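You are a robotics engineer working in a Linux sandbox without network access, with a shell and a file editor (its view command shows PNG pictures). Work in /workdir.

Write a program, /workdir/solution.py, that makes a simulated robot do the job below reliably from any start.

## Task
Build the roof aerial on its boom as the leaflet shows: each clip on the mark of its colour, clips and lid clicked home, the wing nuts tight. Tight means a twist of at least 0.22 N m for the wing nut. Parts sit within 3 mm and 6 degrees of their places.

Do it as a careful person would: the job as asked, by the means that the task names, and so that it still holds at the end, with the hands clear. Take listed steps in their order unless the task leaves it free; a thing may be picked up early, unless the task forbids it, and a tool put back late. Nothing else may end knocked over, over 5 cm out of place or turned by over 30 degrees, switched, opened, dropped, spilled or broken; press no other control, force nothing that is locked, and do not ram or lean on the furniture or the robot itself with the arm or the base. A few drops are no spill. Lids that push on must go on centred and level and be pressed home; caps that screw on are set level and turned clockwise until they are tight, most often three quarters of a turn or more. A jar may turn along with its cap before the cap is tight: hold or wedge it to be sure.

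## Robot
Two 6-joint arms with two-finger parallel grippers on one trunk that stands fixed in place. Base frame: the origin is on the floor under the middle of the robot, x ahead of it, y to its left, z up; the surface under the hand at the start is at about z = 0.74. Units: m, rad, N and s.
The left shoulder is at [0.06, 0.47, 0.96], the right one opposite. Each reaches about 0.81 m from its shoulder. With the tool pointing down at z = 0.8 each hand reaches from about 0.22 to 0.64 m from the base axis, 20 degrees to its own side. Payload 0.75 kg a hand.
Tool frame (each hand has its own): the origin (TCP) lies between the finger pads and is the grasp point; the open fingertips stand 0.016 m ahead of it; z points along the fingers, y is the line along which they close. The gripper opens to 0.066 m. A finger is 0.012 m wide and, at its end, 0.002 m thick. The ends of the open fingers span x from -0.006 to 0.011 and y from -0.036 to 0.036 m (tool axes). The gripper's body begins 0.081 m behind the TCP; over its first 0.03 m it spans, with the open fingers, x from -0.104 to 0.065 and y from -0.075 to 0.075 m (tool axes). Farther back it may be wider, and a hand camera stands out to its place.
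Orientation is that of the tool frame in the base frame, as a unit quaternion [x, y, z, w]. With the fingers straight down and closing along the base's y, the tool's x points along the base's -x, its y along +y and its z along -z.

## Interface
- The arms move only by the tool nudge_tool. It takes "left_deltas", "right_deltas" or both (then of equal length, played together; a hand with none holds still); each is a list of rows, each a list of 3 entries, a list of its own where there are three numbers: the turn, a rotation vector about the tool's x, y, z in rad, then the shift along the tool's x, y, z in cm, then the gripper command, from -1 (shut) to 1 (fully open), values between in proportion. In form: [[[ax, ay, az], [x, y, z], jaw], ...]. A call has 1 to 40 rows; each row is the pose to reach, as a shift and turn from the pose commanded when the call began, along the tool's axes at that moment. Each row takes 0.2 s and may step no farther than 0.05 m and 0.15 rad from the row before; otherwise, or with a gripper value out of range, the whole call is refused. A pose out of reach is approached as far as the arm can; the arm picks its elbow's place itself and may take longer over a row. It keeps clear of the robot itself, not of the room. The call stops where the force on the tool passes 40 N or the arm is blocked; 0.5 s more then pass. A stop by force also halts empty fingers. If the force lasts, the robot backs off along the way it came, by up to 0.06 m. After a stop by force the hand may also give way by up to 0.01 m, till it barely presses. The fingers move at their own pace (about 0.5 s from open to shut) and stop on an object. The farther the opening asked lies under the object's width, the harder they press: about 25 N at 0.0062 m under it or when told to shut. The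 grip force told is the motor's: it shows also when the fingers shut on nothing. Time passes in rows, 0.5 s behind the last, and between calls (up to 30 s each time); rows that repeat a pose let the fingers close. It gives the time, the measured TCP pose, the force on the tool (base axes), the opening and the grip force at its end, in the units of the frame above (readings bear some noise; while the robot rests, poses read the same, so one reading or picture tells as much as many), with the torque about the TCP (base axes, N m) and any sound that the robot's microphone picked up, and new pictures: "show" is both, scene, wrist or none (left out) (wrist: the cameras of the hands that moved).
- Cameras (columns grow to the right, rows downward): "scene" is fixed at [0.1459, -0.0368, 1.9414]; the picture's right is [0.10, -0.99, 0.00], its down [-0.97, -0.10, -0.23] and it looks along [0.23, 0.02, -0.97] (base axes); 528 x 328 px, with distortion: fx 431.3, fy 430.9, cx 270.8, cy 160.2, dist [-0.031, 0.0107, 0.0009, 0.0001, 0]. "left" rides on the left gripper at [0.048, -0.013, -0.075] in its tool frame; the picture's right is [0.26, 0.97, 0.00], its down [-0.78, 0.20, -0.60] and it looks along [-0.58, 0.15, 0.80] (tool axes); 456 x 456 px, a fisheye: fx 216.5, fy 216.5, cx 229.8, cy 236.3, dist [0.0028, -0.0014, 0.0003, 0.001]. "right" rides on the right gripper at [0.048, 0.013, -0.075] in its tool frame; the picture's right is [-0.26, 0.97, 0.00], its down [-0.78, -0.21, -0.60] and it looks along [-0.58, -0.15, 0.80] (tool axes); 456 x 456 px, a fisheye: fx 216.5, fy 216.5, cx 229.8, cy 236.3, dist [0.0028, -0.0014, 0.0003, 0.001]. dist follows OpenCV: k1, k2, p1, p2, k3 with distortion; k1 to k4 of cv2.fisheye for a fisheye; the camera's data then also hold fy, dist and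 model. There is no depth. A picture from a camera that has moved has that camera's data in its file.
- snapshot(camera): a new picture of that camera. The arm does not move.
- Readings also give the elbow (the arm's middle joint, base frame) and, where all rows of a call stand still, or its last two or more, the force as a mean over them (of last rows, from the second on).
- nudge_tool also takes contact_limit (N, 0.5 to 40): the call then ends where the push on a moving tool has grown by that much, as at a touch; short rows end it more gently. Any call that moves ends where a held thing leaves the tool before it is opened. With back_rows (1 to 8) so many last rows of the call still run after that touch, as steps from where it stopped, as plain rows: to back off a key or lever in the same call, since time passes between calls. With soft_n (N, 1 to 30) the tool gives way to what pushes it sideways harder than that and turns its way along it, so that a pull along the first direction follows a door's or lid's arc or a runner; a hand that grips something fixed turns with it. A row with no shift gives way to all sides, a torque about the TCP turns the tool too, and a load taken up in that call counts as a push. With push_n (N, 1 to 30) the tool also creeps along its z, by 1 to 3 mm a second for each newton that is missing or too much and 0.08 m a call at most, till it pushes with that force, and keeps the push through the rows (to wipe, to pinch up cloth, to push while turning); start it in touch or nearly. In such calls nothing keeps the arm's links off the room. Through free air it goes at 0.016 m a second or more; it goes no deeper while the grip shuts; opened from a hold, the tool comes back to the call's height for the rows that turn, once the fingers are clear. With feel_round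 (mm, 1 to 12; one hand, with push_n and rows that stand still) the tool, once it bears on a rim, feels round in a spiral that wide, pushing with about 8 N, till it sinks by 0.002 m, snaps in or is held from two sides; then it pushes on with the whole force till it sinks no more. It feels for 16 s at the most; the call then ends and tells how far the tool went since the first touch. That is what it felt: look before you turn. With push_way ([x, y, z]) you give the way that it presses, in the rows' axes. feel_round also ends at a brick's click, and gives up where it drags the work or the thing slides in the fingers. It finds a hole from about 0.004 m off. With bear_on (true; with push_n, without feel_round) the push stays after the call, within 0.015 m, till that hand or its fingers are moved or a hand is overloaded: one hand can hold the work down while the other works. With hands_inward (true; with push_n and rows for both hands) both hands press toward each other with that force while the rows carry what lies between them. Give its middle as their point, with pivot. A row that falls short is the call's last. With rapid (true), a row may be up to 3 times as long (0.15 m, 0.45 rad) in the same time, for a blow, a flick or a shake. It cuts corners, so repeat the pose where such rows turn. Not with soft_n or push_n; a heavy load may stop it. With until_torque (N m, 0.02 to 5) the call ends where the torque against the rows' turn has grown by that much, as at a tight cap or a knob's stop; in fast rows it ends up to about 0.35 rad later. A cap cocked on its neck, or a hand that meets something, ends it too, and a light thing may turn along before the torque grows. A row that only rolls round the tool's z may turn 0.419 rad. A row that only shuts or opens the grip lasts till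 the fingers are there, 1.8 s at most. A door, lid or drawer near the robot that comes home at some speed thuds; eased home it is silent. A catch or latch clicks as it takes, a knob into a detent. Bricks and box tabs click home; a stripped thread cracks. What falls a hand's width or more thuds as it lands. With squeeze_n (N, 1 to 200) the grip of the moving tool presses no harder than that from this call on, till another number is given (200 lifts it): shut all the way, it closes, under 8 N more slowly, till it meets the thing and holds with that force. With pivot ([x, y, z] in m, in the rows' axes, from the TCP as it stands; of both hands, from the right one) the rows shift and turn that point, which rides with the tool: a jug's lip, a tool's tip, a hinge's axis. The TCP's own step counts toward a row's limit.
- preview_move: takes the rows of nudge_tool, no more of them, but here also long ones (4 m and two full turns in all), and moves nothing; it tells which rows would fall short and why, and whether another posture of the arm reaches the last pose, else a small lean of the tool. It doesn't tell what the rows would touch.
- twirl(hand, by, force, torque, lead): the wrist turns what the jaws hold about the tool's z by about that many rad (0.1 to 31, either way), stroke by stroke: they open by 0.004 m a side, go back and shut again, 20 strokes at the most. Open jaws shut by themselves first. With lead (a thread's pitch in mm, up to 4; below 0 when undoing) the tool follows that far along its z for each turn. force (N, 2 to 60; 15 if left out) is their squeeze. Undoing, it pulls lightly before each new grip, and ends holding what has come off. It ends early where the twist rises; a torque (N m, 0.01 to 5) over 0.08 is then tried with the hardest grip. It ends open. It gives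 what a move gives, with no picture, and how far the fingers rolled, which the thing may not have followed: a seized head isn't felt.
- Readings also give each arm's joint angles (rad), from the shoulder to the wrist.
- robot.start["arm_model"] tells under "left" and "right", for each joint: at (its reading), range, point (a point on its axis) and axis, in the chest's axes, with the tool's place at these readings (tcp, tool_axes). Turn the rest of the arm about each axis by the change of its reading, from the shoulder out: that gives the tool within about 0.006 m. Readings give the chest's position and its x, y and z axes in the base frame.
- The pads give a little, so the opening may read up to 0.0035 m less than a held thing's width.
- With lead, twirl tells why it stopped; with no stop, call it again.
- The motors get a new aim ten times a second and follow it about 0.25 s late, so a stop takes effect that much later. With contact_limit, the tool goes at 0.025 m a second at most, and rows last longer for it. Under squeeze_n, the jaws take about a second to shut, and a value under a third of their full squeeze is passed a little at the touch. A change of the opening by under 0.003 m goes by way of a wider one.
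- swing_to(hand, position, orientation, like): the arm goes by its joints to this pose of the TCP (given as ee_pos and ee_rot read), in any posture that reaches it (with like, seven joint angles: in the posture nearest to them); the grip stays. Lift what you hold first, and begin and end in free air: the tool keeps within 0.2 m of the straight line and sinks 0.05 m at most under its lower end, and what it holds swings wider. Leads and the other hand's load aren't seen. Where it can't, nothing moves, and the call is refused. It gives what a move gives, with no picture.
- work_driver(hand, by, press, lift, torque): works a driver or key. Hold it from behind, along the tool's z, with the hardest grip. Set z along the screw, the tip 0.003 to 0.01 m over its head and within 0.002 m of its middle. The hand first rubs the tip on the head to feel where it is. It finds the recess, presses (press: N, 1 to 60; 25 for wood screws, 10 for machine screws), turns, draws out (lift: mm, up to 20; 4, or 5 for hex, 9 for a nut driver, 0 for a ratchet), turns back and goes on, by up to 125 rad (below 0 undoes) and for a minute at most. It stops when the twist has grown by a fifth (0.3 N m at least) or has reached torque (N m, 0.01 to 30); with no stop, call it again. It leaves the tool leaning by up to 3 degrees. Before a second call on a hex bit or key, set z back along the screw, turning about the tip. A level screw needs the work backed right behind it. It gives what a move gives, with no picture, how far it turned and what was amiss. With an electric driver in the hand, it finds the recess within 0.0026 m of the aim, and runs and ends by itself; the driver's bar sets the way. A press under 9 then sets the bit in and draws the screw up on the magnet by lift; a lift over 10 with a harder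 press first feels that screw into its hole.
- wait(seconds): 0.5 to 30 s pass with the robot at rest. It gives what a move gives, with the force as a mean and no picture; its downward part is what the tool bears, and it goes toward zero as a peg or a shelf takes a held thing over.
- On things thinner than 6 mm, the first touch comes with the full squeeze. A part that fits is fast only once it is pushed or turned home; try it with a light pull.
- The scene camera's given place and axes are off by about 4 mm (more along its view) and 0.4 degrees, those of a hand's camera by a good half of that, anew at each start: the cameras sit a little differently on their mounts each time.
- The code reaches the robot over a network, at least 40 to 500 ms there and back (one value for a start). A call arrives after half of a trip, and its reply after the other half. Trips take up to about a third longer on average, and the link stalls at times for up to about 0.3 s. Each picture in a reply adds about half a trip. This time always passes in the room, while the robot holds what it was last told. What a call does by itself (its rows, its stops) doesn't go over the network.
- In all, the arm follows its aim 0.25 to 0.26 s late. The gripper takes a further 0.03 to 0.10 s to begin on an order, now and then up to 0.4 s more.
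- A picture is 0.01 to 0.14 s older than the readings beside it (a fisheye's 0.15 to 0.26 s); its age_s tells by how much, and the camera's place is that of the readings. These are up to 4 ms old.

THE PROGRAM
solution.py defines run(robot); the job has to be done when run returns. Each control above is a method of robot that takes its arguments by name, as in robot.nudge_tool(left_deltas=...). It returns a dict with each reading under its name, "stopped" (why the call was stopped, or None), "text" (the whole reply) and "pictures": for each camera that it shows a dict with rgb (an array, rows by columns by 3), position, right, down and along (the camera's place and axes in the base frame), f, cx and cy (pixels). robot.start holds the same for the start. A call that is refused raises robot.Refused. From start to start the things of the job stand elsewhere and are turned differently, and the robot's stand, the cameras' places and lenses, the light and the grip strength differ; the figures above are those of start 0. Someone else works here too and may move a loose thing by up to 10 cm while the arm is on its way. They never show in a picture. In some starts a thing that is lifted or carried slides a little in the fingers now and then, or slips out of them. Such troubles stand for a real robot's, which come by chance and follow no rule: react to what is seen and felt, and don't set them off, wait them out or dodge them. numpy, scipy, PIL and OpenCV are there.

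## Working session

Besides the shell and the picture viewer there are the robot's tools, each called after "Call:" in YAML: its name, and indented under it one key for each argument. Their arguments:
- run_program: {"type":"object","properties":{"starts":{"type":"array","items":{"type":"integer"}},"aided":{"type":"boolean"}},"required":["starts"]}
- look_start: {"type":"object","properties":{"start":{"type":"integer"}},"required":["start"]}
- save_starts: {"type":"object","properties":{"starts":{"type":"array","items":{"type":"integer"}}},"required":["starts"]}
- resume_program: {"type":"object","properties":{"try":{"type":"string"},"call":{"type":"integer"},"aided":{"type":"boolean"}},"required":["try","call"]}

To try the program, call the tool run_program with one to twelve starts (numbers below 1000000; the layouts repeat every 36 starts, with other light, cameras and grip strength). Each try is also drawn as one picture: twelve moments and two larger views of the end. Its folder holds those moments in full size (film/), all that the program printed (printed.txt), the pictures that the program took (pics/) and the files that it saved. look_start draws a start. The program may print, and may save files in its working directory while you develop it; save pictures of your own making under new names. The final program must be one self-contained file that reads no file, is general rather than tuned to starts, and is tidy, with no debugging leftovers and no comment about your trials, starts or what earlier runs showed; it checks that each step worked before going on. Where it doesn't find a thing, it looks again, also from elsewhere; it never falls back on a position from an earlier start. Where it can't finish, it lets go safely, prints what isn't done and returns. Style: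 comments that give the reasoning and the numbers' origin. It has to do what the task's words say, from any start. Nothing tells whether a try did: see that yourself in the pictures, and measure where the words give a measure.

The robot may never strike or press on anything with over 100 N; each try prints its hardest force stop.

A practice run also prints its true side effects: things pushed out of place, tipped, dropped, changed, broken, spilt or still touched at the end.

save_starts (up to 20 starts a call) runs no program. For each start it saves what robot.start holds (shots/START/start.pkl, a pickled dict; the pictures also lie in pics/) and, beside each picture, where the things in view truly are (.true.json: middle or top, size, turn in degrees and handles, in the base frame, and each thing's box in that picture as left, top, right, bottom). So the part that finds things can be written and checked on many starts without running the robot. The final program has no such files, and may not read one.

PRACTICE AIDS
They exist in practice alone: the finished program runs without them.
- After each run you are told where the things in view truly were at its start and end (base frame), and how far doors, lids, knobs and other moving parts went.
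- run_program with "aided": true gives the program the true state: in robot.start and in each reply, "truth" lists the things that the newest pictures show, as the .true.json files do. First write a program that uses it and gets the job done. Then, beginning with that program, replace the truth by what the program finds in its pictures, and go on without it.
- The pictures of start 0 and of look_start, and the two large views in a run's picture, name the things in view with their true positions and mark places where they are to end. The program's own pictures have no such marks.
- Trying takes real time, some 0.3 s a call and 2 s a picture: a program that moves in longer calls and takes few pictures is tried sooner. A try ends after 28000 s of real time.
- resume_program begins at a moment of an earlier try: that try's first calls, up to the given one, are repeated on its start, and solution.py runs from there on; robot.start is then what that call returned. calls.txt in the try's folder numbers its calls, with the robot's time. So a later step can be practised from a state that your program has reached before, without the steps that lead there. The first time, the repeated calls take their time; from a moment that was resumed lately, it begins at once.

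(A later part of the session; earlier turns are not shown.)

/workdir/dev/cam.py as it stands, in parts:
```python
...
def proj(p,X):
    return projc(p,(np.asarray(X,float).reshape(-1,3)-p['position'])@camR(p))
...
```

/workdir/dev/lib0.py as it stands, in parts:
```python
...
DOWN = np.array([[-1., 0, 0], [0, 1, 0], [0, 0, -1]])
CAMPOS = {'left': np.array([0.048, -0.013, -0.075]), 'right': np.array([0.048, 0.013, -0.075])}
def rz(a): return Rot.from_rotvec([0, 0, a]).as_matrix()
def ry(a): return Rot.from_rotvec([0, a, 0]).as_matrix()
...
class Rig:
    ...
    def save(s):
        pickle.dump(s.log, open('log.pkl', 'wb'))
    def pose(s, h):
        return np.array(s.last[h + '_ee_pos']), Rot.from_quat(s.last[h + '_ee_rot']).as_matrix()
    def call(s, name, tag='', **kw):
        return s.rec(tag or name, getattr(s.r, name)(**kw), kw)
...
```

View /workdir/tmp/l0.png

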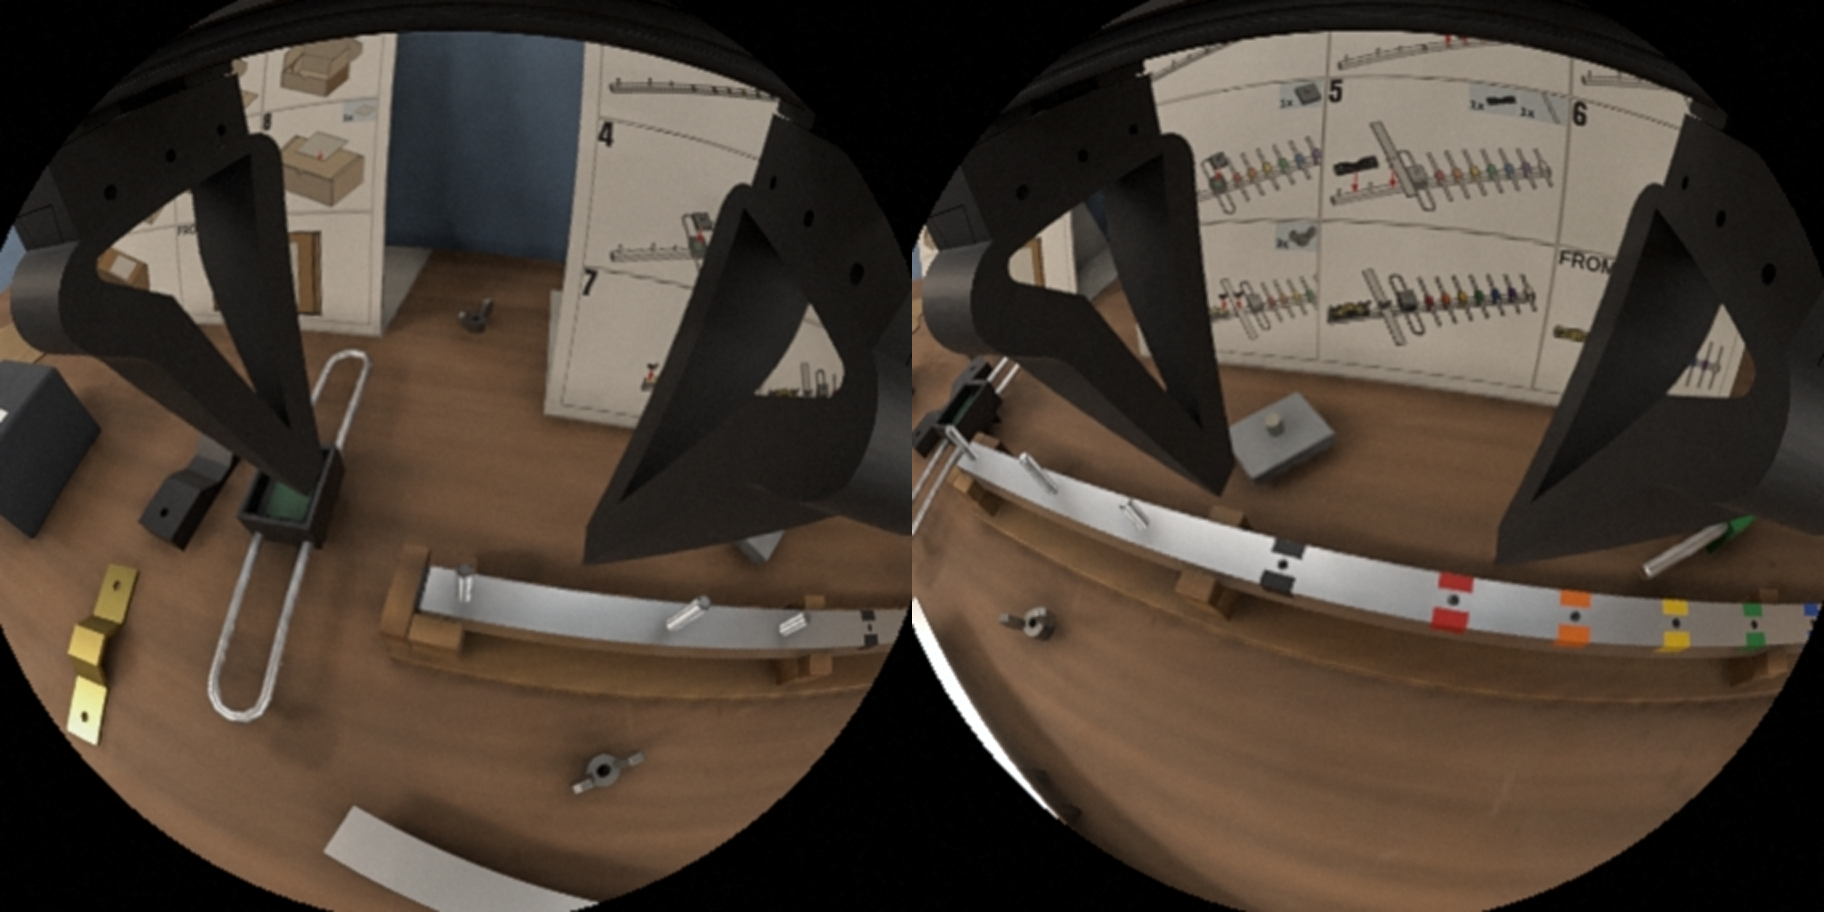

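View /workdir/tmp/l1.png

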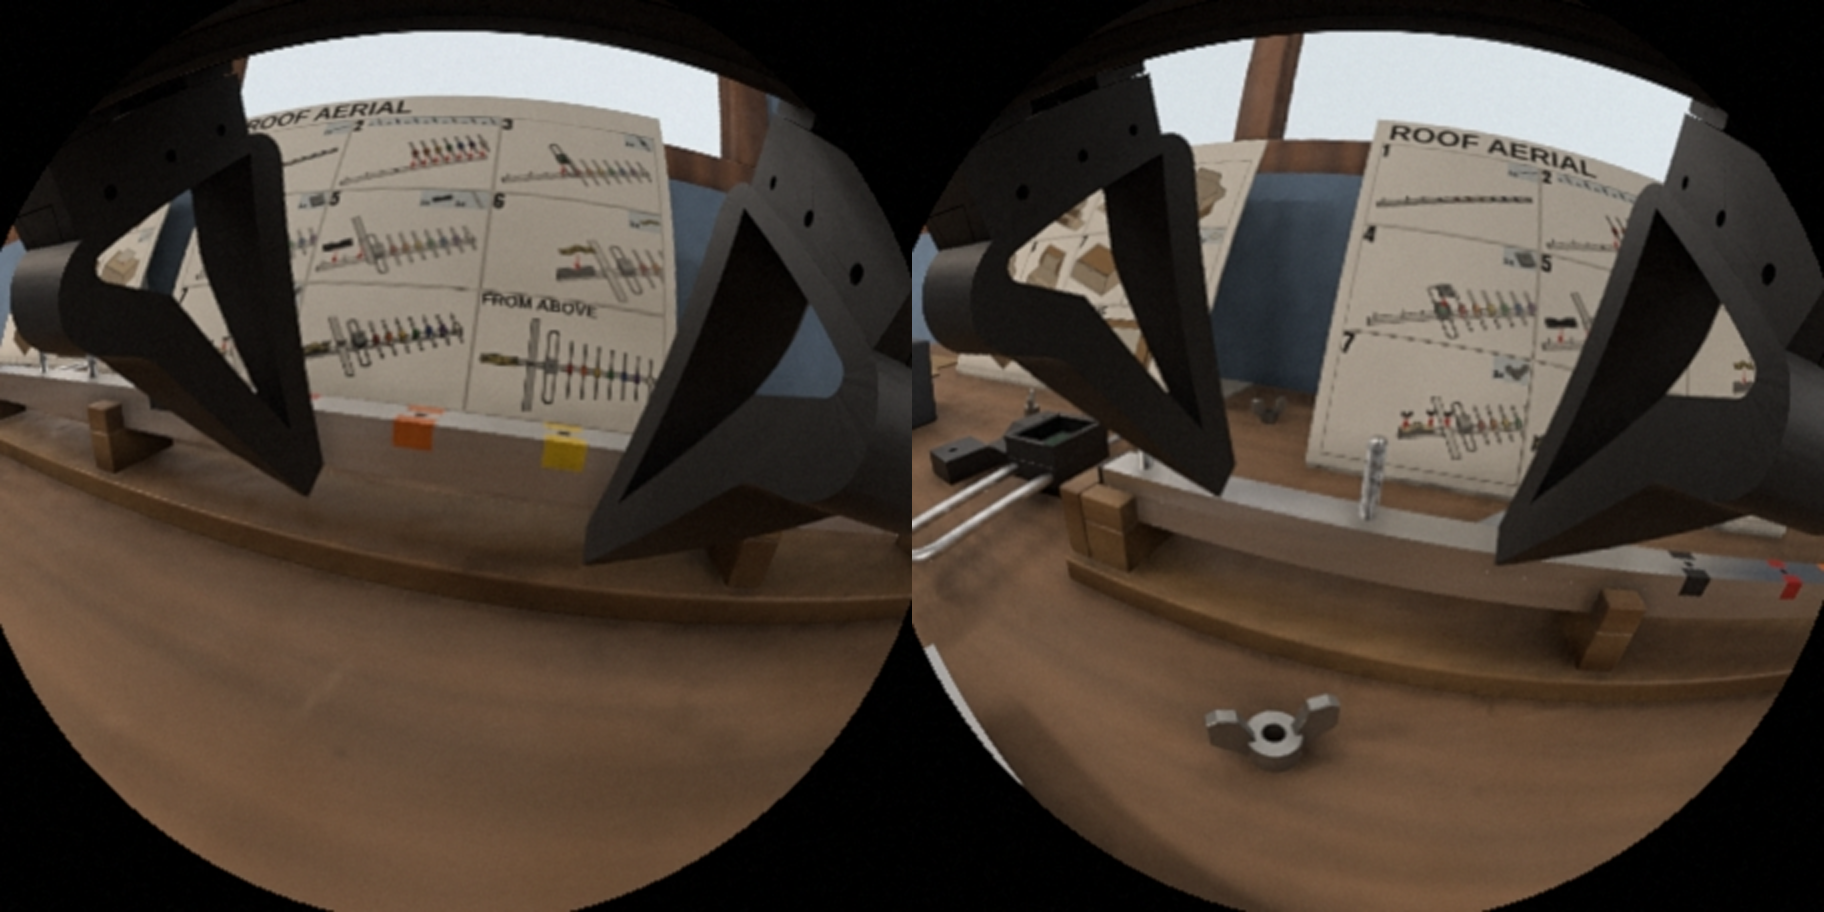

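```bash
cd /workdir && cat >> dev/lib0.py <<'EOF'

SIDE = {'left': -1, 'right': 1}
L1, L2, L3, A0 = 0.30594, 0.30, 0.1997, 0.1974
def shoulder(h): return np.array([0.06, -0.47 * SIDE[h], 0.96])
def fk(h, q):
    s = SIDE[h]; B = rz(s * q[0])
    R = B @ ry(q[1] + q[2]) @ rz(s * q[3]) @ ry(q[4]) @ rz(s * q[5])
    return shoulder(h) + B @ (L1 * ry(q[1] + A0)[:, 2] + L2 * ry(q[1] + q[2])[:, 2]) + L3 * R[:, 2], R
def ik(h, p, R):
    s = SIDE[h]; w = np.array(p) - L3 * R[:, 2] - shoulder(h)
    psi = np.arctan2(w[1], w[0]); r = np.hypot(w[0], w[1]); d = np.linalg.norm(w)
    c = (d * d - L1 * L1 - L2 * L2) / (2 * L1 * L2)
    if abs(c) > 1: return None
    b = np.arccos(c)
    a = np.arctan2(r, w[2]) - np.arctan2(L2 * np.sin(b), L1 + L2 * np.cos(b))
    q2 = a - A0; q3 = b + A0
    W = (rz(psi) @ ry(q2 + q3)).T @ R
    q5 = np.arccos(np.clip(W[2, 2], -1, 1)); q4 = np.arctan2(W[1, 2], W[0, 2]); q6 = np.arctan2(W[2, 1], -W[2, 0])
    return np.array([s * psi, q2, q3, s * q4, q5, s * q6])
def joints(o, h): return np.array(o[h + '_joint angles'])[[0, 1, 3, 4, 5, 6]]
EOF
cat > dev/e2.py <<'EOF'

def run(robot):
    g = Rig(robot)
    rng = np.random.default_rng(0)
    cmd = {h: [g.pose(h)[0], DOWN.copy()] for h in SIDE}
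    def go(T, tag, hold=0, n=None):
        kw = {}; N = 1; D = {}
        for h, (p, R) in T.items():
            p0, R0 = cmd[h]
            d = R0.T @ (np.array(p) - p0); w = Rot.from_matrix(R0.T @ R).as_rotvec(); D[h] = d, w
            N = int(max(N, np.ceil(np.linalg.norm(d) / .04), np.ceil(np.linalg.norm(w) / .13)))
            cmd[h] = [np.array(p), R]
        N = n or N
        for h, (d, w) in D.items():
            rows = [[(w * i / N).tolist(), (d * 100 * i / N).tolist(), 1.] for i in range(1, N + 1)]
            kw[h + '_deltas'] = rows + [rows[-1]] * hold
        o = g.call('nudge_tool', (tag, {h: (cmd[h][0].copy(), cmd[h][1].copy()) for h in cmd}), **kw)
        if o['stopped']: print(o['stopped'])
    M = np.diag([1, -1, 1.])
    def both(p, R, tag, **k): go({'left': (np.array(p), R), 'right': (M @ p, M @ R @ M)}, tag, **k)
    try:
        print(robot.preview_move(left_deltas=[[[0, 0, 0], [0, 0, 1], 1]]))
        print(robot.preview_move(left_deltas=[[[0, 0, 0], [-40, 0, 1], 1]]))
        for P, R in (([0.48, 0.25, 0.88], DOWN), ([0.50, 0.12, 0.88], ry(-0.4) @ DOWN)):
            P = np.array(P)
            both(P, R, 'home')
            for k in range(2): both(P, R, 'stay', hold=5)
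            for ax in range(3):
                for d in (2, 4, 6, 8, 10, 14, 18, 16, 14, 12, 10, 8, 4, 0, -4, -8, -12, -16, -14, -12, -10, -8, -4, 0):
                    both(P + np.eye(3)[ax] * d / 1000, R, 'ax%d %d' % (ax, d))
        for k in range(60):
            while True:
                p = np.array([rng.uniform(.3, .56), rng.uniform(.14, .5), rng.uniform(.87, .95)])
                R = ry(-rng.uniform(0, .5)) @ rz(rng.uniform(-1.5, 1)) @ DOWN
                q = ik('left', p, R)
                if q is not None and q[2] > 0.6: break
            both(p, R, 'rand')
            if k % 6 == 5: both(np.array([0.48, 0.25, 0.88]), DOWN, 'home')
    finally:
        g.save()
EOF
cat dev/lib0.py dev/e2.py > solution.py
```

```text
(no output)
```

Call:
run_program:
  starts: [0,36]
  aided: true

```text
start 0: the program ran to its end; ended at 277 s after 222 calls; force stops 0; side effects: none; picture: runs/005_start0/film.png
truly, at the start (base frame, m): flat reflector middle [0.34, 0.206, 0.75], turned -15.0 degrees; mast saddle middle [0.536, 0.501, 0.748], turned -5.0 degrees; mast strap middle [0.4, 0.517, 0.747], turned -169.0 degrees; red director middle [0.552, -0.362, 0.753], turned -3.0 degrees; orange director middle [0.327, -0.193, 0.753], turned -11.0 degrees; yellow director middle [0.658, -0.227, 0.753], turned 104.0 degrees; green director middle [0.557, -0.101, 0.753], turned -151.0 degrees; blue director middle [0.675, -0.367, 0.753], turned 54.0 degrees; purple director middle [0.397, -0.181, 0.753], turned 178.0 degrees; white director middle [0.452, -0.434, 0.753], turned 122.0 degrees; folded dipole middle [0.525, 0.422, 0.758], turned -84.0 degrees; dipole lid middle [0.568, 0.16, 0.752], turned -131.0 degrees; wing nut middle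 [0.425, 0.25, 0.751], turned 122.0 degrees; wing nut middle [0.709, 0.36, 0.751], turned -36.0 degrees; wing nut middle [0.607, 0.555, 0.751], turned 47.0 degrees; aerial boom middle [0.485, 0.06, 0.792], turned -90.0 degrees
truly, at the end (base frame, m): flat reflector middle [0.34, 0.206, 0.75], turned -15.0 degrees; mast saddle middle [0.536, 0.501, 0.748], turned -5.0 degrees; mast strap middle [0.4, 0.517, 0.747], turned -169.0 degrees; red director middle [0.552, -0.362, 0.753], turned -3.0 degrees; orange director middle [0.327, -0.193, 0.753], turned -11.0 degrees; yellow director middle [0.658, -0.227, 0.753], turned 104.0 degrees; green director middle [0.557, -0.101, 0.753], turned -151.0 degrees; blue director middle [0.675, -0.367, 0.753], turned 54.0 degrees; purple director middle [0.397, -0.181, 0.753], turned 178.0 degrees; white director middle [0.452, -0.434, 0.753], turned 122.0 degrees; folded dipole middle [0.525, 0.422, 0.758], turned -84.0 degrees; dipole lid middle [0.568, 0.16, 0.752], turned -131.0 degrees; wing nut middle [0.425, 0.25, 0.751], turned 122.0 degrees; wing nut middle [0.709, 0.36, 0.751], turned -36.0 degrees; wing nut middle [0.607, 0.555, 0.751], turned 47.0 degrees; aerial boom middle [0.485, 0.06, 0.792], turned -90.0 degrees
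hes the last pose from here)', 'left hand would fall short': 'row 1 (row 1: the arm is stretched; short by 0.298 m and 0.0 rad; no clear posture reaches the last pose from here)', 'truth': [{'name': 'flat reflector', 'centre': [0.34, 0.206, 0.75], 'size': [0.026, 0.3, 0.021], 'yaw': -15.0, 'tilt': 0, 'foot_top_z': [0.74, 0.761]}, {'name': 'mast saddle', 'centre': [0.536, 0.501, 0.748], 'size': [0.11, 0.032, 0.016], 'yaw': -5.0, 'tilt': 0, 'foot_top_z': [0.74, 0.756]}, {'name': 'mast strap', 'centre': [0.4, 0.517, 0.747], 'size': [0.11, 0.026, 0.015], 'yaw': -169.0, 'tilt': 0, 'foot_top_z': [0.74, 0.755]}, {'name': 'red director', 'centre': [0.552, -0.362, 0.753], 'size': [0.016, 0.184, 0.027], 'yaw': -3.0, 'tilt': 0, 'foot_top_z': [0.74, 0.767]}, {'name': 'orange director', 'centre': [0.327, -0.193, 0.753], 'size': [0.016, 0.176, 0.027], 'yaw': -11.0, 'tilt': 0, 'foot_top_z': [0.74, 0.767]}, {'name': 'yellow director', 'centre': [0.658, -0.227, 0.753], 'size': [0.016, 0.168, 0.027], 'yaw': 104.0, 'tilt': 0, 'foot_top_z': [0.74, 0.767]}, {'name': 'green director', 'centre': [0.557, -0.101, 0.753], 'size': [0.016, 0.16, 0.027], 'yaw': -151.0, 'tilt': 0, 'foot_top_z': [0.74, 0.767]}, {'name': 'blue director', 'centre': [0.675, -0.367, 0.753], 'size': [0.016, 0.152, 0.027], 'yaw': 54.0, 'tilt': 0, 'foot_top_z': [0.74, 0.767]}, {'name': 'purple director', 'centre': [0.397, -0.181, 0.753], 'size': [0.016, 0.144, 0.027], 'yaw': 178.0, 'tilt': 0, 'foot_top_z': [0.74, 0.767]}, {'name': 'white director', 'centre': [0.452, -0.434, 0.753], 'size': [0.016, 0.136, 0.027], 'yaw': 122.0, 'tilt': 0, 'foot_top_z': [0.74, 0.767]}, {'name': 'folded dipole', 'centre': [0.525, 0.422, 0.758], 'size': [0.04, 0.243, 0.036], 'yaw': -84.0, 'tilt': 0, 'foot_top_z': [0.74, 0.776]}, {'name': 'dipole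 lid', 'centre': [0.568, 0.16, 0.752], 'size': [0.04, 0.05, 0.025], 'yaw': -131.0, 'tilt': 0, 'foot_top_z': [0.74, 0.765]}, {'name': 'wing nut', 'centre': [0.425, 0.25, 0.751], 'size': [0.034, 0.015, 0.022], 'yaw': 122.0, 'tilt': 0, 'foot_top_z': [0.74, 0.762]}, {'name': 'wing nut', 'centre': [0.709, 0.36, 0.751], 'size': [0.034, 0.015, 0.022], 'yaw': -36.0, 'tilt': 0, 'foot_top_z': [0.74, 0.762]}, {'name': 'wing nut', 'centre': [0.607, 0.555, 0.751], 'size': [0.034, 0.015, 0.022], 'yaw': 47.0, 'tilt': 0, 'foot_top_z': [0.74, 0.762]}, {'name': 'aerial boom', 'centre': [0.485, 0.06, 0.792], 'size': [0.564, 0.018, 0.045], 'yaw': -90.0, 'tilt': 0, 'foot_top_z': [0.77, 0.815]}], 'pictures': {}}

start 36: the program ran to its end; ended at 292 s after 222 calls; force stops 0; side effects: none; picture: runs/005_start36/film.png
truly, at the start (base frame, m): flat reflector middle [0.34, 0.206, 0.75], turned -15.0 degrees; mast saddle middle [0.536, 0.501, 0.748], turned -5.0 degrees; mast strap middle [0.4, 0.517, 0.747], turned -169.0 degrees; red director middle [0.552, -0.362, 0.753], turned -3.0 degrees; orange director middle [0.327, -0.193, 0.753], turned -11.0 degrees; yellow director middle [0.658, -0.227, 0.753], turned 104.0 degrees; green director middle [0.557, -0.101, 0.753], turned -151.0 degrees; blue director middle [0.675, -0.367, 0.753], turned 54.0 degrees; purple director middle [0.397, -0.181, 0.753], turned 178.0 degrees; white director middle [0.452, -0.434, 0.753], turned 122.0 degrees; folded dipole middle [0.525, 0.422, 0.758], turned -84.0 degrees; dipole lid middle [0.568, 0.16, 0.752], turned -131.0 degrees; wing nut middle [0.425, 0.25, 0.751], turned 122.0 degrees; wing nut middle [0.709, 0.36, 0.751], turned -36.0 degrees; wing nut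 middle [0.607, 0.555, 0.751], turned 47.0 degrees; aerial boom middle [0.485, 0.06, 0.792], turned -90.0 degrees
truly, at the end (base frame, m): flat reflector middle [0.34, 0.206, 0.75], turned -15.0 degrees; mast saddle middle [0.536, 0.501, 0.748], turned -5.0 degrees; mast strap middle [0.4, 0.517, 0.747], turned -169.0 degrees; red director middle [0.552, -0.362, 0.753], turned -3.0 degrees; orange director middle [0.327, -0.193, 0.753], turned -11.0 degrees; yellow director middle [0.658, -0.227, 0.753], turned 104.0 degrees; green director middle [0.557, -0.101, 0.753], turned -151.0 degrees; blue director middle [0.675, -0.367, 0.753], turned 54.0 degrees; purple director middle [0.397, -0.181, 0.753], turned 178.0 degrees; white director middle [0.452, -0.434, 0.753], turned 122.0 degrees; folded dipole middle [0.525, 0.422, 0.758], turned -84.0 degrees; dipole lid middle [0.568, 0.16, 0.752], turned -131.0 degrees; wing nut middle [0.425, 0.25, 0.751], turned 122.0 degrees; wing nut middle [0.709, 0.36, 0.751], turned -36.0 degrees; wing nut middle [0.607, 0.555, 0.751], turned 47.0 degrees; aerial boom middle [0.485, 0.06, 0.792], turned -90.0 degrees
hes the last pose from here)', 'left hand would fall short': 'row 1 (row 1: the arm is stretched; short by 0.297 m and 0.0 rad; no clear posture reaches the last pose from here)', 'truth': [{'name': 'flat reflector', 'centre': [0.34, 0.206, 0.75], 'size': [0.026, 0.3, 0.021], 'yaw': -15.0, 'tilt': 0, 'foot_top_z': [0.74, 0.761]}, {'name': 'mast saddle', 'centre': [0.536, 0.501, 0.748], 'size': [0.11, 0.032, 0.016], 'yaw': -5.0, 'tilt': 0, 'foot_top_z': [0.74, 0.756]}, {'name': 'mast strap', 'centre': [0.4, 0.517, 0.747], 'size': [0.11, 0.026, 0.015], 'yaw': -169.0, 'tilt': 0, 'foot_top_z': [0.74, 0.755]}, {'name':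 'red director', 'centre': [0.552, -0.362, 0.753], 'size': [0.016, 0.184, 0.027], 'yaw': -3.0, 'tilt': 0, 'foot_top_z': [0.74, 0.767]}, {'name': 'orange director', 'centre': [0.327, -0.193, 0.753], 'size': [0.016, 0.176, 0.027], 'yaw': -11.0, 'tilt': 0, 'foot_top_z': [0.74, 0.767]}, {'name': 'yellow director', 'centre': [0.658, -0.227, 0.753], 'size': [0.016, 0.168, 0.027], 'yaw': 104.0, 'tilt': 0, 'foot_top_z': [0.74, 0.767]}, {'name': 'green director', 'centre': [0.557, -0.101, 0.753], 'size': [0.016, 0.16, 0.027], 'yaw': -151.0, 'tilt': 0, 'foot_top_z': [0.74, 0.767]}, {'name': 'blue director', 'centre': [0.675, -0.367, 0.753], 'size': [0.016, 0.152, 0.027], 'yaw': 54.0, 'tilt': 0, 'foot_top_z': [0.74, 0.767]}, {'name': 'purple director', 'centre': [0.397, -0.181, 0.753], 'size': [0.016, 0.144, 0.027], 'yaw': 178.0, 'tilt': 0, 'foot_top_z': [0.74, 0.767]}, {'name': 'white director', 'centre': [0.452, -0.434, 0.753], 'size': [0.016, 0.136, 0.027], 'yaw': 122.0, 'tilt': 0, 'foot_top_z': [0.74, 0.767]}, {'name': 'folded dipole', 'centre': [0.525, 0.422, 0.758], 'size': [0.04, 0.243, 0.036], 'yaw': -84.0, 'tilt': 0, 'foot_top_z': [0.74, 0.776]}, {'name': 'dipole lid', 'centre': [0.568, 0.16, 0.752], 'size': [0.04, 0.05, 0.025], 'yaw': -131.0, 'tilt': 0, 'foot_top_z': [0.74, 0.765]}, {'name': 'wing nut', 'centre': [0.425, 0.25, 0.751], 'size': [0.034, 0.015, 0.022], 'yaw': 122.0, 'tilt': 0, 'foot_top_z': [0.74, 0.762]}, {'name': 'wing nut', 'centre': [0.709, 0.36, 0.751], 'size': [0.034, 0.015, 0.022], 'yaw': -36.0, 'tilt': 0, 'foot_top_z': [0.74, 0.762]}, {'name': 'wing nut', 'centre': [0.607, 0.555, 0.751], 'size': [0.034, 0.015, 0.022], 'yaw': 47.0, 'tilt': 0, 'foot_top_z': [0.74, 0.762]}, {'name': 'aerial boom', 'centre': [0.485, 0.06, 0.792], 'size': [0.564, 0.018, 0.045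], 'yaw': -90.0, 'tilt': 0, 'foot_top_z': [0.77, 0.815]}], 'pictures': {}}
```

```bash
cd /workdir/dev && python3 -c "
from lib0 import *
np.set_printoptions(suppress=True,linewidth=200,precision=1)
L=pickle.load(open('../runs/005_start0/log.pkl','rb'))
h='left'
for (tag,cmd),kw,o in L[1:78]:
    p,R=cmd[h]; pm=np.array(o[h+'_ee_pos']); Rm=Rot.from_quat(o[h+'_ee_rot']).as_matrix()
    qc=ik(h,p,R); qm=joints(o,h)
    print('%-8s'%tag,(pm-[0.48,0.25,0.88])*1000,'dq',(ik(h,pm,Rm)-qc)*1000,'F',np.array(o[h+'_contact_force']))
for r in ('005_start0','005_start36'):
  L=pickle.load(open(f'../runs/{r}/log.pkl','rb'))
  for h in SIDE:
    E=[];F=[];D=[];prev=None
    for (tag,cmd),kw,o in L[150:]:
        p,R=cmd[h]; pm=np.array(o[h+'_ee_pos']); Rm=Rot.from_quat(o[h+'_ee_rot']).as_matrix()
        qc=ik(h,p,R); qm=joints(o,h)
        if prev is not None: E.append(qm-qc); D.append(np.sign(qc-prev)); F.append(fk(h,qm)[0]-pm)
        prev=qc
    E=np.array(E)*1000;D=np.array(D)
    print(r,h,'fk err',np.mean(F,0)*1000,np.std(F,0)*1000)
    for j in range(6): print('  j',j,'up %.1f +- %.1f'%(E[D[:,j]>0,j].mean(),E[D[:,j]>0,j].std()),'dn %.1f +- %.1f'%(E[D[:,j]<0,j].mean(),E[D[:,j]<0,j].std()))
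"
```

```text
home     [-1.3 -2.   8.8] dq [  5.1 -14.8  -6.5  -0.1  16.8   7.1] F [ 1.1 -0.3  0.5]
stay     [-1.1 -1.6  7.3] dq [  3.7 -11.8  -6.1   0.9  15.2   3.4] F [ 0.3 -0.2  2.5]
stay     [-1.2 -1.5  6.8] dq [  3.2 -10.5  -6.6   1.9  16.1   4.5] F [-1.  -0.9  1.5]
ax0 2    [-1.2 -0.9  3.9] dq [ 4.4 -8.7  0.9  1.1 14.   4. ] F [-5.2  2.   0.2]
ax0 4    [ 0.8 -0.3  4.1] dq [  2.9 -11.6   5.2   2.   10.    4.2] F [-4.8  1.8 -0.4]
ax0 6    [ 3.3 -0.7  4.6] dq [  3.1 -10.2   1.1   2.   12.7   4.4] F [-4.6  2.2 -0.1]
ax0 8    [5.3 0.3 5. ] dq [  1.3 -12.2   3.1   2.   12.7   2.6] F [-5.3  2.4  0. ]
ax0 10   [ 6.8 -0.3  4.3] dq [  2.8 -11.9   5.1   2.   10.3   4.1] F [-5.3  1.   0.3]
ax0 14   [10.8 -0.3  4.5] dq [  2.8 -12.1   5.    1.9  10.7   4.1] F [-5.1  2.3 -1.5]
ax0 18   [15.  -0.6  4.9] dq [  3.1 -11.6   2.7   1.9  12.4   4.5] F [-4.2  2.6  0.4]
ax0 16   [15.2 -0.6  5. ] dq [ 1.1 -5.2 -8.7  1.9 17.5  2.5] F [-0.7  0.5  0.7]
ax0 14   [14.1 -0.2  3.3] dq [ -0.5   1.9 -14.9   1.9  21.1   0.9] F [ 1.7 -1.4  0.5]
ax0 12   [12.1  0.8  0.1] dq [ -2.    6.  -10.7   1.   15.5  -0.3] F [ 2.7 -2.1  0.9]
ax0 10   [ 9.7  1.4 -2.7] dq [ -3.5  12.7 -12.3   3.   18.3  -2.5] F [ 3.1 -0.8  1.5]
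ax0 8    [ 7.3  1.  -5.1] dq [ -2.4  18.1 -12.9   3.1  18.   -1.5] F [ 4.1 -2.2  0.3]
ax0 4    [  2.5   2.4 -10.3] dq [ -3.6  30.  -14.2   1.5  21.8  -2.1] F [ 6.2 -3.5 -1. ]
ax0 0    [ -1.3   1.8 -10.9] dq [ -3.1  33.4 -17.6   2.6  23.5  -4.1] F [ 6.  -2.4 -1.5]
ax0 -4   [ -5.3   1.5 -10.6] dq [ -2.2  32.3 -16.5   1.8  21.7  -2.9] F [ 4.9 -2.2 -1.6]
ax0 -8   [ -9.    1.7 -10.3] dq [ -3.   32.4 -17.4   1.9  22.6  -3.7] F [ 4.3 -2.2 -1.6]
ax0 -12  [-13.7   1.8 -10.2] dq [ -2.5  30.2 -13.7   2.1  21.   -3.4] F [ 5.5 -3.1 -0.8]
ax0 -16  [-17.4   1.8  -9.3] dq [ -2.9  29.7 -15.9   2.3  23.6  -3.8] F [ 5.7 -2.6  0. ]
ax0 -14  [-17.8   1.9  -9.5] dq [-0.2 22.3 -2.6  1.3 16.  -0.7] F [ 0.4 -0.6 -2.9]
ax0 -12  [-16.9   1.3  -7.9] dq [ 1.4 14.6  4.5  3.  11.3  0.1] F [-1.5  0.7 -1.4]
ax0 -10  [-14.5  -0.2  -4.8] dq [ 3.5  9.   2.4  3.8 11.7  4. ] F [-2.7  0.8 -0.8]
ax0 -8   [-12.5   0.5  -3.1] dq [2.2 2.8 6.7 3.5 9.2 2.8] F [-3.1  1.7 -0.4]
ax0 -4   [-7.  -0.5  2.5] dq [ 3.5 -7.   2.8  1.1 10.4  3.1] F [-3.5  1.4 -0.1]
ax0 0    [-2.5 -0.8  5.1] dq [  2.4 -10.8   0.    3.9  13.4   1. ] F [-4.6  2.9 -0.7]
ax1 2    [-1.6  0.9  5.1] dq [ 2.1 -7.8 -5.   3.9 15.5  2.6] F [-2.8  0.7  0.6]
ax1 4    [-0.9  2.4  5.3] dq [  3.1  -4.8 -10.9   2.   19.2   4.4] F [-0.2  1.3  1.4]
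ax1 6    [-0.5  4.3  4.3] dq [  2.5  -1.2 -13.5   3.   20.    3.4] F [ 2.3 -1.1  1.1]
ax1 8    [-0.6  6.5  3.1] dq [  3.    0.3 -11.7   1.   17.7   4.6] F [ 1.5 -0.4  1.9]
ax1 10   [-1.2  8.7  1. ] dq [  3.2   3.9 -10.2   1.   17.    4.8] F [ 2.7 -1.8  1.4]
ax1 14   [-1.  12.1 -0.8] dq [  4.2  10.4 -14.7   0.9  19.5   5.9] F [ 3.3 -2.9  0.6]
ax1 18   [-1.8 17.  -3.8] dq [  3.   14.9 -11.3   1.7  17.9   4.3] F [ 4.5 -1.8 -0.3]
ax1 16   [-1.9 17.1 -3.8] dq [-1.  11.7 -6.   1.7 15.7  0.3] F [ 1.9 -0.6 -0.9]
ax1 14   [-2.2 16.5 -3.7] dq [-3.4  8.8 -1.4  1.7 14.1 -4.1] F [ 0.3 -0.3 -0.5]
ax1 12   [-3.  14.6 -3.4] dq [-2.9  6.   2.2  1.8 13.2 -3.5] F [-1.4  0.  -1.2]
ax1 10   [-2.8 12.4 -2. ] dq [-3.   3.3  1.8  2.8 13.7 -4.1] F [-2.8  2.3 -1.5]
ax1 8    [-2.7  9.9 -1.3] dq [-1.4  1.   3.   1.  11.1 -1.8] F [-3.7  1.9 -1.1]
ax1 4    [-2.2  6.2  1.5] dq [-3.2 -5.1  3.3  3.  11.6 -2.3] F [-4.8  2.6 -0.6]
ax1 0    [-1.6  1.9  4.6] dq [ -2.8 -11.    2.2   2.   12.4  -3.5] F [-4.5  2.2 -0.3]
ax1 -4   [-1.8 -2.4  4.8] dq [ -2.  -11.4   2.2   2.   12.7  -2.7] F [-4.6  3.4 -0.6]
ax1 -8   [-2.  -6.4  4. ] dq [ -1.7 -10.9   4.4   2.   10.1  -2.5] F [-4.7  3.1  0.2]
ax1 -12  [ -1.7 -10.6   4.6] dq [ -1.7 -10.5   1.6   2.1  12.4  -0.4] F [-4.7  2.1 -0.3]
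ax1 -16  [ -1.7 -14.4   4.7] dq [ -2.  -11.    2.1   2.1  12.4  -0.7] F [-4.   1.9 -0.8]
ax1 -14  [ -1.6 -14.6   4.6] dq [ 1.9 -7.1 -4.2  2.1 14.8  3.2] F [-2.8  0.3 -0.3]
ax1 -12  [ -0.7 -13.4   4.3] dq [  2.4  -3.  -10.3   2.1  16.8   3.7] F [-0.1  0.3  1. ]
ax1 -10  [ -1.1 -11.4   2.9] dq [  2.8   0.5 -11.3   2.3  18.7   4. ] F [ 1.8 -1.6  0.3]
ax1 -8   [-0.6 -9.6  2.7] dq [  2.7   2.5 -13.9   2.2  19.4   3.9] F [ 2.4 -1.9  1.1]
ax1 -4   [-1.3 -5.8 -0.6] dq [  4.    9.5 -14.1   1.5  19.8   5.5] F [ 3.4 -1.8  1.2]
ax1 0    [-2.3 -0.9 -4.1] dq [  2.6  15.  -10.8   3.4  19.    3.3] F [ 3.8 -2.7  0.7]
ax2 2    [-2.3 -0.7 -4.1] dq [ 2.2 17.3 -7.5  3.4 13.4  2.9] F [ 1.1 -1.7 -0.9]
ax2 4    [-2.7 -0.1 -4.1] dq [ 1.8 19.6 -4.2  2.5 10.5  2.9] F [ 1.2  0.  -1.7]
ax2 6    [-3.4  0.3 -3.6] dq [ 1.4 23.  -4.4  3.6 13.6  2. ] F [-0.6 -1.1 -2. ]
ax2 8    [-4.3  0.8 -3.3] dq [ 1.3 24.7 -1.1  3.7 13.   1.9] F [ 0.5 -0.6 -1.2]
ax2 10   [-4.4  0.8 -2.3] dq [ 1.7 27.3 -1.9  2.8 13.9  2.7] F [-0.8 -0.7 -2.4]
ax2 14   [-4.8  1.1 -0.5] dq [ 1.9 30.   1.5  1.9 10.6  3.2] F [-1.1 -1.  -2.6]
ax2 18   [-4.8  1.3  2.8] dq [ 1.1 31.3  1.8  2.9 10.7  2.1] F [-0.9  0.  -2.7]
ax2 16   [-4.7  1.2  3.2] dq [ 1.6 27.7 -0.8  1.9 15.1  3. ] F [ 3.  -1.5 -1.6]
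ax2 14   [-4.1  1.1  3.6] dq [ 0.9 24.9 -4.7  2.8 19.1  1.9] F [ 2.  -1.8 -1.2]
ax2 12   [-3.5  0.5  3.6] dq [ 1.  23.4 -9.3  3.7 22.5  1.8] F [ 2.2 -1.3 -0.5]
ax2 10   [-2.1  0.   3.7] dq [  0.7  19.7 -10.8   3.5  18.7   1.5] F [ 4.5 -1.5 -0.4]
ax2 8    [-1.6 -0.4  3.6] dq [  0.6  17.7 -14.1   4.4  21.4   1.1] F [ 3.2 -1.4  0.7]
ax2 4    [-1.7 -0.4  1.7] dq [  0.7  11.9 -11.8   4.3  20.5   1.2] F [ 3.6 -2.5  0.1]
ax2 0    [-1.2 -0.6  0.5] dq [  1.    5.9 -11.9   3.2  20.2   1.9] F [ 2.6 -2.   0.4]
ax2 -4   [-0.7 -0.7 -1.4] dq [  1.2   0.7 -10.6   2.1  17.9   2.4] F [ 1.4 -0.8  1. ]
ax2 -8   [-0.3 -0.8 -2.7] dq [  1.   -4.6 -11.3   2.   19.4   2.2] F [ 2.9 -0.1  1.6]
ax2 -12  [-0.4 -1.  -5. ] dq [  1.1  -8.8 -10.4   2.9  20.    2. ] F [-0.1  1.2  1.3]
ax2 -16  [ 0.9 -1.6 -7.5] dq [  0.7 -11.  -11.9   3.8  16.6   1.1] F [ 1.1 -0.3  1.1]
ax2 -14  [ 0.4 -1.4 -8.4] dq [ 1.1 -6.9 -8.4  2.9 11.7  2. ] F [ 0.6 -0.2  0.8]
ax2 -12  [ 0.1 -1.2 -8.6] dq [ 0.7 -3.9 -5.7  3.9  7.7  1.1] F [0.4 0.3 0.4]
ax2 -10  [-1.7 -0.4 -8.6] dq [ 1.6 -1.  -3.3  2.1 12.3  2.7] F [-1.   0.4 -0.6]
ax2 -8   [-2.4  0.1 -8.5] dq [ 1.3  1.7 -1.1  2.2 11.8  2.4] F [-1.4  0.7 -0.9]
ax2 -4   [-3.4  0.6 -7.4] dq [ 0.5  7.2  0.1  4.3 13.2  0.8] F [-2.8  1.8 -0.6]
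ax2 0    [-4.3  1.3 -6.7] dq [ 0.8 11.4  4.9  2.5  9.6  1.8] F [-2.   1.8 -1.3]
home     [  16.6 -126.1    3.7] dq [ -3.8 -14.8   9.   15.   17.  -14.5] F [-4.1  3.8  0.6]
stay     [  17.3 -127.3    3.8] dq [ -2.4 -11.2   2.8  12.9  18.4 -12.8] F [-3.9  3.   0.4]
005_start0 left fk err [ 0.3 -0.1  0. ] [0.3 0.3 0.3]
  j 0 up -4.4 +- 2.2 dn 3.0 +- 1.7
  j 1 up -11.3 +- 5.7 dn 14.7 +- 14.3
  j 2 up -13.3 +- 7.2 dn 0.8 +- 7.2
  j 3 up 5.3 +- 4.0 dn 12.0 +- 5.8
  j 4 up 14.1 +- 4.4 dn 24.0 +- 5.0
  j 5 up -11.8 +- 5.2 dn -4.4 +- 6.1
005_start0 right fk err [ 0.3  0.2 -0.1] [0.3 0.3 0.3]
  j 0 up -3.6 +- 2.3 dn 4.5 +- 2.2
  j 1 up -8.7 +- 4.1 dn 18.9 +- 14.6
  j 2 up -15.2 +- 7.5 dn 4.1 +- 5.1
  j 3 up 1.5 +- 4.1 dn 8.7 +- 7.1
  j 4 up 9.2 +- 4.0 dn 22.9 +- 4.6
  j 5 up -10.1 +- 6.7 dn -2.4 +- 6.6
005_start36 left fk err [ 0.3 -0.1 -0.1] [0.2 0.3 0.4]
  j 0 up -5.8 +- 2.9 dn 1.1 +- 2.9
  j 1 up -11.0 +- 5.0 dn 14.5 +- 15.3
  j 2 up -10.7 +- 8.9 dn 4.0 +- 7.1
  j 3 up 7.2 +- 5.3 dn 14.8 +- 7.0
  j 4 up 12.2 +- 5.4 dn 22.3 +- 6.0
  j 5 up -15.8 +- 7.8 dn -5.8 +- 6.1
005_start36 right fk err [ 0.3  0.2 -0.2] [0.3 0.3 0.3]
  j 0 up -2.2 +- 2.2 dn 4.5 +- 3.4
  j 1 up -7.4 +- 4.4 dn 19.3 +- 14.3
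  j 2 up -9.8 +- 7.1 dn 9.0 +- 6.3
  j 3 up -0.2 +- 4.7 dn 5.8 +- 5.2
  j 4 up 5.0 +- 4.2 dn 17.8 +- 6.4
  j 5 up -8.0 +- 5.7 dn -0.2 +- 5.7
```

```bash
cd /workdir && cat >> dev/lib0.py <<'EOF'

class Rig2(Rig):
    def __init__(s, robot):
        super().__init__(robot)
        s.cmd = {h: list(s.pose(h)) for h in SIDE}
    def go(s, T, tag='go', hold=0, step=.04, astep=.13, **kw):
        """joint-space interpolated move of one or both hands"""
        N = 1; Q = {}
        for h, (p, R) in T.items():
            q0 = ik(h, *s.cmd[h]); q1 = ik(h, p, R); Q[h] = q0, q1
            P = [fk(h, q0 + (q1 - q0) * t) for t in np.linspace(0, 1, 21)]
            dl = max(np.linalg.norm(a[0] - b[0]) for a, b in zip(P, P[1:])) * 20
            da = max(Rot.from_matrix(a[1].T @ b[1]).magnitude() for a, b in zip(P, P[1:])) * 20
            N = int(max(N, np.ceil(dl / step), np.ceil(da / astep)))
        ts = [i / N for i in range(1, N + 1)] + [1.] * hold
        while ts:
            part, ts = (ts[:20], ts[20:]) if len(ts) > 23 else (ts, [])
            k = {}
            for h, (q0, q1) in Q.items():
                p0, R0 = s.cmd[h]; rows = []
                for t in part:
                    p, R = fk(h, q0 + (q1 - q0) * t)
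                    rows.append([Rot.from_matrix(R0.T @ R).as_rotvec().tolist(), (R0.T @ (p - p0) * 100).tolist(), s.jaw[h]])
                s.cmd[h] = [p, R]; k[h + '_deltas'] = rows
            o = s.call('nudge_tool', tag, **k, **({} if ts else kw))
            if o['stopped']: print(tag, o['stopped'])
        return o
def ok(h, p, R):
    q = ik(h, p, R)
    return q is not None and q[2] > 0.5 and q[1] < 1.17 and abs(q[5]) < 2.9 and 0.2 < q[4] < 2.15 and abs(q[3]) < 1.5
EOF
cat > dev/e3.py <<'EOF'

def run(robot):
    g = Rig2(robot)
    T = {}
    for t in robot.start['truth']: T.setdefault(t['name'], t)
    plan = {'left': [], 'right': []}
    def add(h, name, c, yaws, z=0.045):
        for k, yaw in enumerate(yaws):
            for tilt in ((0.35, -0.3) if k % 2 else (-0.3, 0.35)):
                R = rz(yaw) @ ry(tilt) @ DOWN
                cam = R @ CAMPOS[h]
                d = R @ np.array([-0.3, 0, 1.]) ; d /= np.linalg.norm(d)
                # place the thing on a ray a little beside the fingertips
                t = (z + cam[2]) / -d[2]
                p = np.array(c) - d * t - cam
                if ok(h, p, R): plan[h].append((name, p, R))
    Y = [-2.4, -1.6, -0.8, 0, 0.8, 1.6]
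    add('left', 'strap', T['mast strap']['centre'], Y[1:5])
    add('left', 'saddle', T['mast saddle']['centre'], Y[:1:-1], 0.055)
    add('left', 'dipole', T['folded dipole']['centre'], Y[1:], 0.055)
    add('left', 'nut', [0.425, 0.25, 0.751], [0.8, 0, -0.8, -1.6], 0.095)
    add('left', 'refl', T['flat reflector']['centre'], [-3.1, -1.6, 0], 0.06)
    add('left', 'lid', T['dipole lid']['centre'], [0.8, 0, -0.8], 0.07)
    for y in (0.3, 0.2, 0.12): add('left', 'boom', [0.485, y, 0.79], [-3.1, -1.6, 0, 1.5][::1 if y != 0.2 else -1], 0.06)
    add('right', 'white', T['white director']['centre'], Y)
    add('right', 'red', T['red director']['centre'], Y[::-1])
    add('right', 'purple', T['purple director']['centre'], Y[1:])
    add('right', 'orange', T['orange director']['centre'], Y[:1:-1])
    for y in (-0.2, -0.12, -0.05): add('right', 'boom', [0.485, y, 0.79], [-1.6, 0, 1.6, 3.1][::1 if y != -0.12 else -1], 0.045)
    print({h: len(v) for h, v in plan.items()})
    try:
        for i in range(max(len(v) for v in plan.values())):
            S = {h: v[i] for h, v in plan.items() if i < len(v)}
            up = {}
            for h, (n, p, R) in S.items():
                if i == 0 or plan[h][i - 1][0] != n:
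                    if i: g.go({h: (g.cmd[h][0] + [0, 0, 0.05], g.cmd[h][1])}) if ok(h, g.cmd[h][0] + [0, 0, 0.05], g.cmd[h][1]) else None
                    if ok(h, p + [0, 0, 0.05], R): up[h] = (p + [0, 0, 0.05], R)
            if up: g.go(up)
            g.go({h: v[1:] for h, v in S.items()}, {h: v[0] for h, v in S.items()}, hold=3, show='wrist')
    finally:
        g.save()
EOF
cat dev/lib0.py dev/e3.py > solution.py
```

```text
(no output)
```

Call:
run_program:
  starts: [0]
  aided: true

```text
start 0: the program ran to its end; ended at 231 s after 84 calls; force stops 0; side effects: none; picture: runs/006_start0/film.png
truly, at the start (base frame, m): flat reflector middle [0.34, 0.206, 0.75], turned -15.0 degrees; mast saddle middle [0.536, 0.501, 0.748], turned -5.0 degrees; mast strap middle [0.4, 0.517, 0.747], turned -169.0 degrees; red director middle [0.552, -0.362, 0.753], turned -3.0 degrees; orange director middle [0.327, -0.193, 0.753], turned -11.0 degrees; yellow director middle [0.658, -0.227, 0.753], turned 104.0 degrees; green director middle [0.557, -0.101, 0.753], turned -151.0 degrees; blue director middle [0.675, -0.367, 0.753], turned 54.0 degrees; purple director middle [0.397, -0.181, 0.753], turned 178.0 degrees; white director middle [0.452, -0.434, 0.753], turned 122.0 degrees; folded dipole middle [0.525, 0.422, 0.758], turned -84.0 degrees; dipole lid middle [0.568, 0.16, 0.752], turned -131.0 degrees; wing nut middle [0.425, 0.25, 0.751], turned 122.0 degrees; wing nut middle [0.709, 0.36, 0.751], turned -36.0 degrees; wing nut middle [0.607, 0.555, 0.751], turned 47.0 degrees; aerial boom middle [0.485, 0.06, 0.792], turned -90.0 degrees
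truly, at the end (base frame, m): flat reflector middle [0.34, 0.206, 0.75], turned -15.0 degrees; mast saddle middle [0.536, 0.501, 0.748], turned -5.0 degrees; mast strap middle [0.4, 0.517, 0.747], turned -169.0 degrees; red director middle [0.546, -0.361, 0.753], turned 3.0 degrees; orange director middle [0.327, -0.193, 0.753], turned -11.0 degrees; yellow director middle [0.658, -0.227, 0.753], turned 104.0 degrees; green director middle [0.557, -0.101, 0.753], turned -151.0 degrees; blue director middle [0.675, -0.367, 0.753], turned 54.0 degrees; purple director middle [0.387, -0.185, 0.753], turned -166.0 degrees; white director middle [0.444, -0.436, 0.753], turned 123.0 degrees; folded dipole middle [0.522, 0.423, 0.758], turned -84.0 degrees; dipole lid middle [0.568, 0.16, 0.752], turned -131.0 degrees; wing nut middle [0.433, 0.193, 0.751], turned 126.0 degrees; wing nut middle [0.709, 0.36, 0.751], turned -36.0 degrees; wing nut middle [0.607, 0.555, 0.751], turned 47.0 degrees; aerial boom middle [0.485, 0.06, 0.792], turned -90.0 degrees
{'left': 64, 'right': 59}
```

```bash
cd /workdir/dev && cat >> cam.py <<'EOF'
def crop(p,c,half,n=300,gamma=0.7):
    """virtual pinhole view centred on world point c, world z up"""
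    o=np.array(p['position']); z=np.array(c)-o; D=np.linalg.norm(z); z/=D
    x=np.cross(z,[0,0,1.]); x/=np.linalg.norm(x); y=np.cross(z,x)
    u=np.linspace(-half,half,n); U,V=np.meshgrid(u,u)
    X=np.array(c)+U[...,None]*x+V[...,None]*y
    uv=proj(p,X.reshape(-1,3)).reshape(n,n,2).astype(np.float32)
    im=cv2.remap(p['rgb'],uv[...,0],uv[...,1],cv2.INTER_CUBIC)
    return (255*(im/255.)**gamma).astype(np.uint8)[...,::-1].copy()
def sheet(ims,cols,name):
    ims=list(ims)
    while len(ims)%cols: ims.append(np.zeros_like(ims[0]))
    cv2.imwrite('/workdir/tmp/'+name,np.vstack([np.hstack(ims[i:i+cols]) for i in range(0,len(ims),cols)]))
EOF
python3 -c "
from cam import *
L=pickle.load(open('../runs/006_start0/log.pkl','rb'))
C={'strap':([0.4, 0.517, 0.747],.07),'saddle':([0.536, 0.501, 0.748],.07),'dipole':([0.525, 0.422, 0.758],.05),'nut':([0.425, 0.25, 0.751],.03),'refl':([0.34, 0.206, 0.75],.06),'lid':([0.568, 0.16, 0.752],.04),'white':([0.452, -0.434, 0.753],.035),'red':([0.552, -0.362, 0.753],.035),'orange':([0.327, -0.193, 0.753],.035)}
S={k:[] for k in C}
for i,(tag,kw,o) in enumerate(L):
    if isinstance(tag,dict):
        for h,n in tag.items():
            if n in C and h in o['pictures']:
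                im=crop(o['pictures'][h],*C[n],n=280); cv2.putText(im,str(i),(5,20),0,.6,(0,255,255),1); S[n].append(im)
print({k:len(v) for k,v in S.items()})
sheet(S['white'][:5]+S['orange'][:5]+S['nut'][:5],5,'a.png')
sheet(S['dipole'][:5]+S['saddle'][:5]+S['strap'][:5]+S['lid'][:2]+S['refl'][-3:],5,'b.png')
"
```

```text
{'strap': 8, 'saddle': 8, 'dipole': 10, 'nut': 8, 'refl': 6, 'lid': 3, 'white': 12, 'red': 12, 'orange': 8}
```

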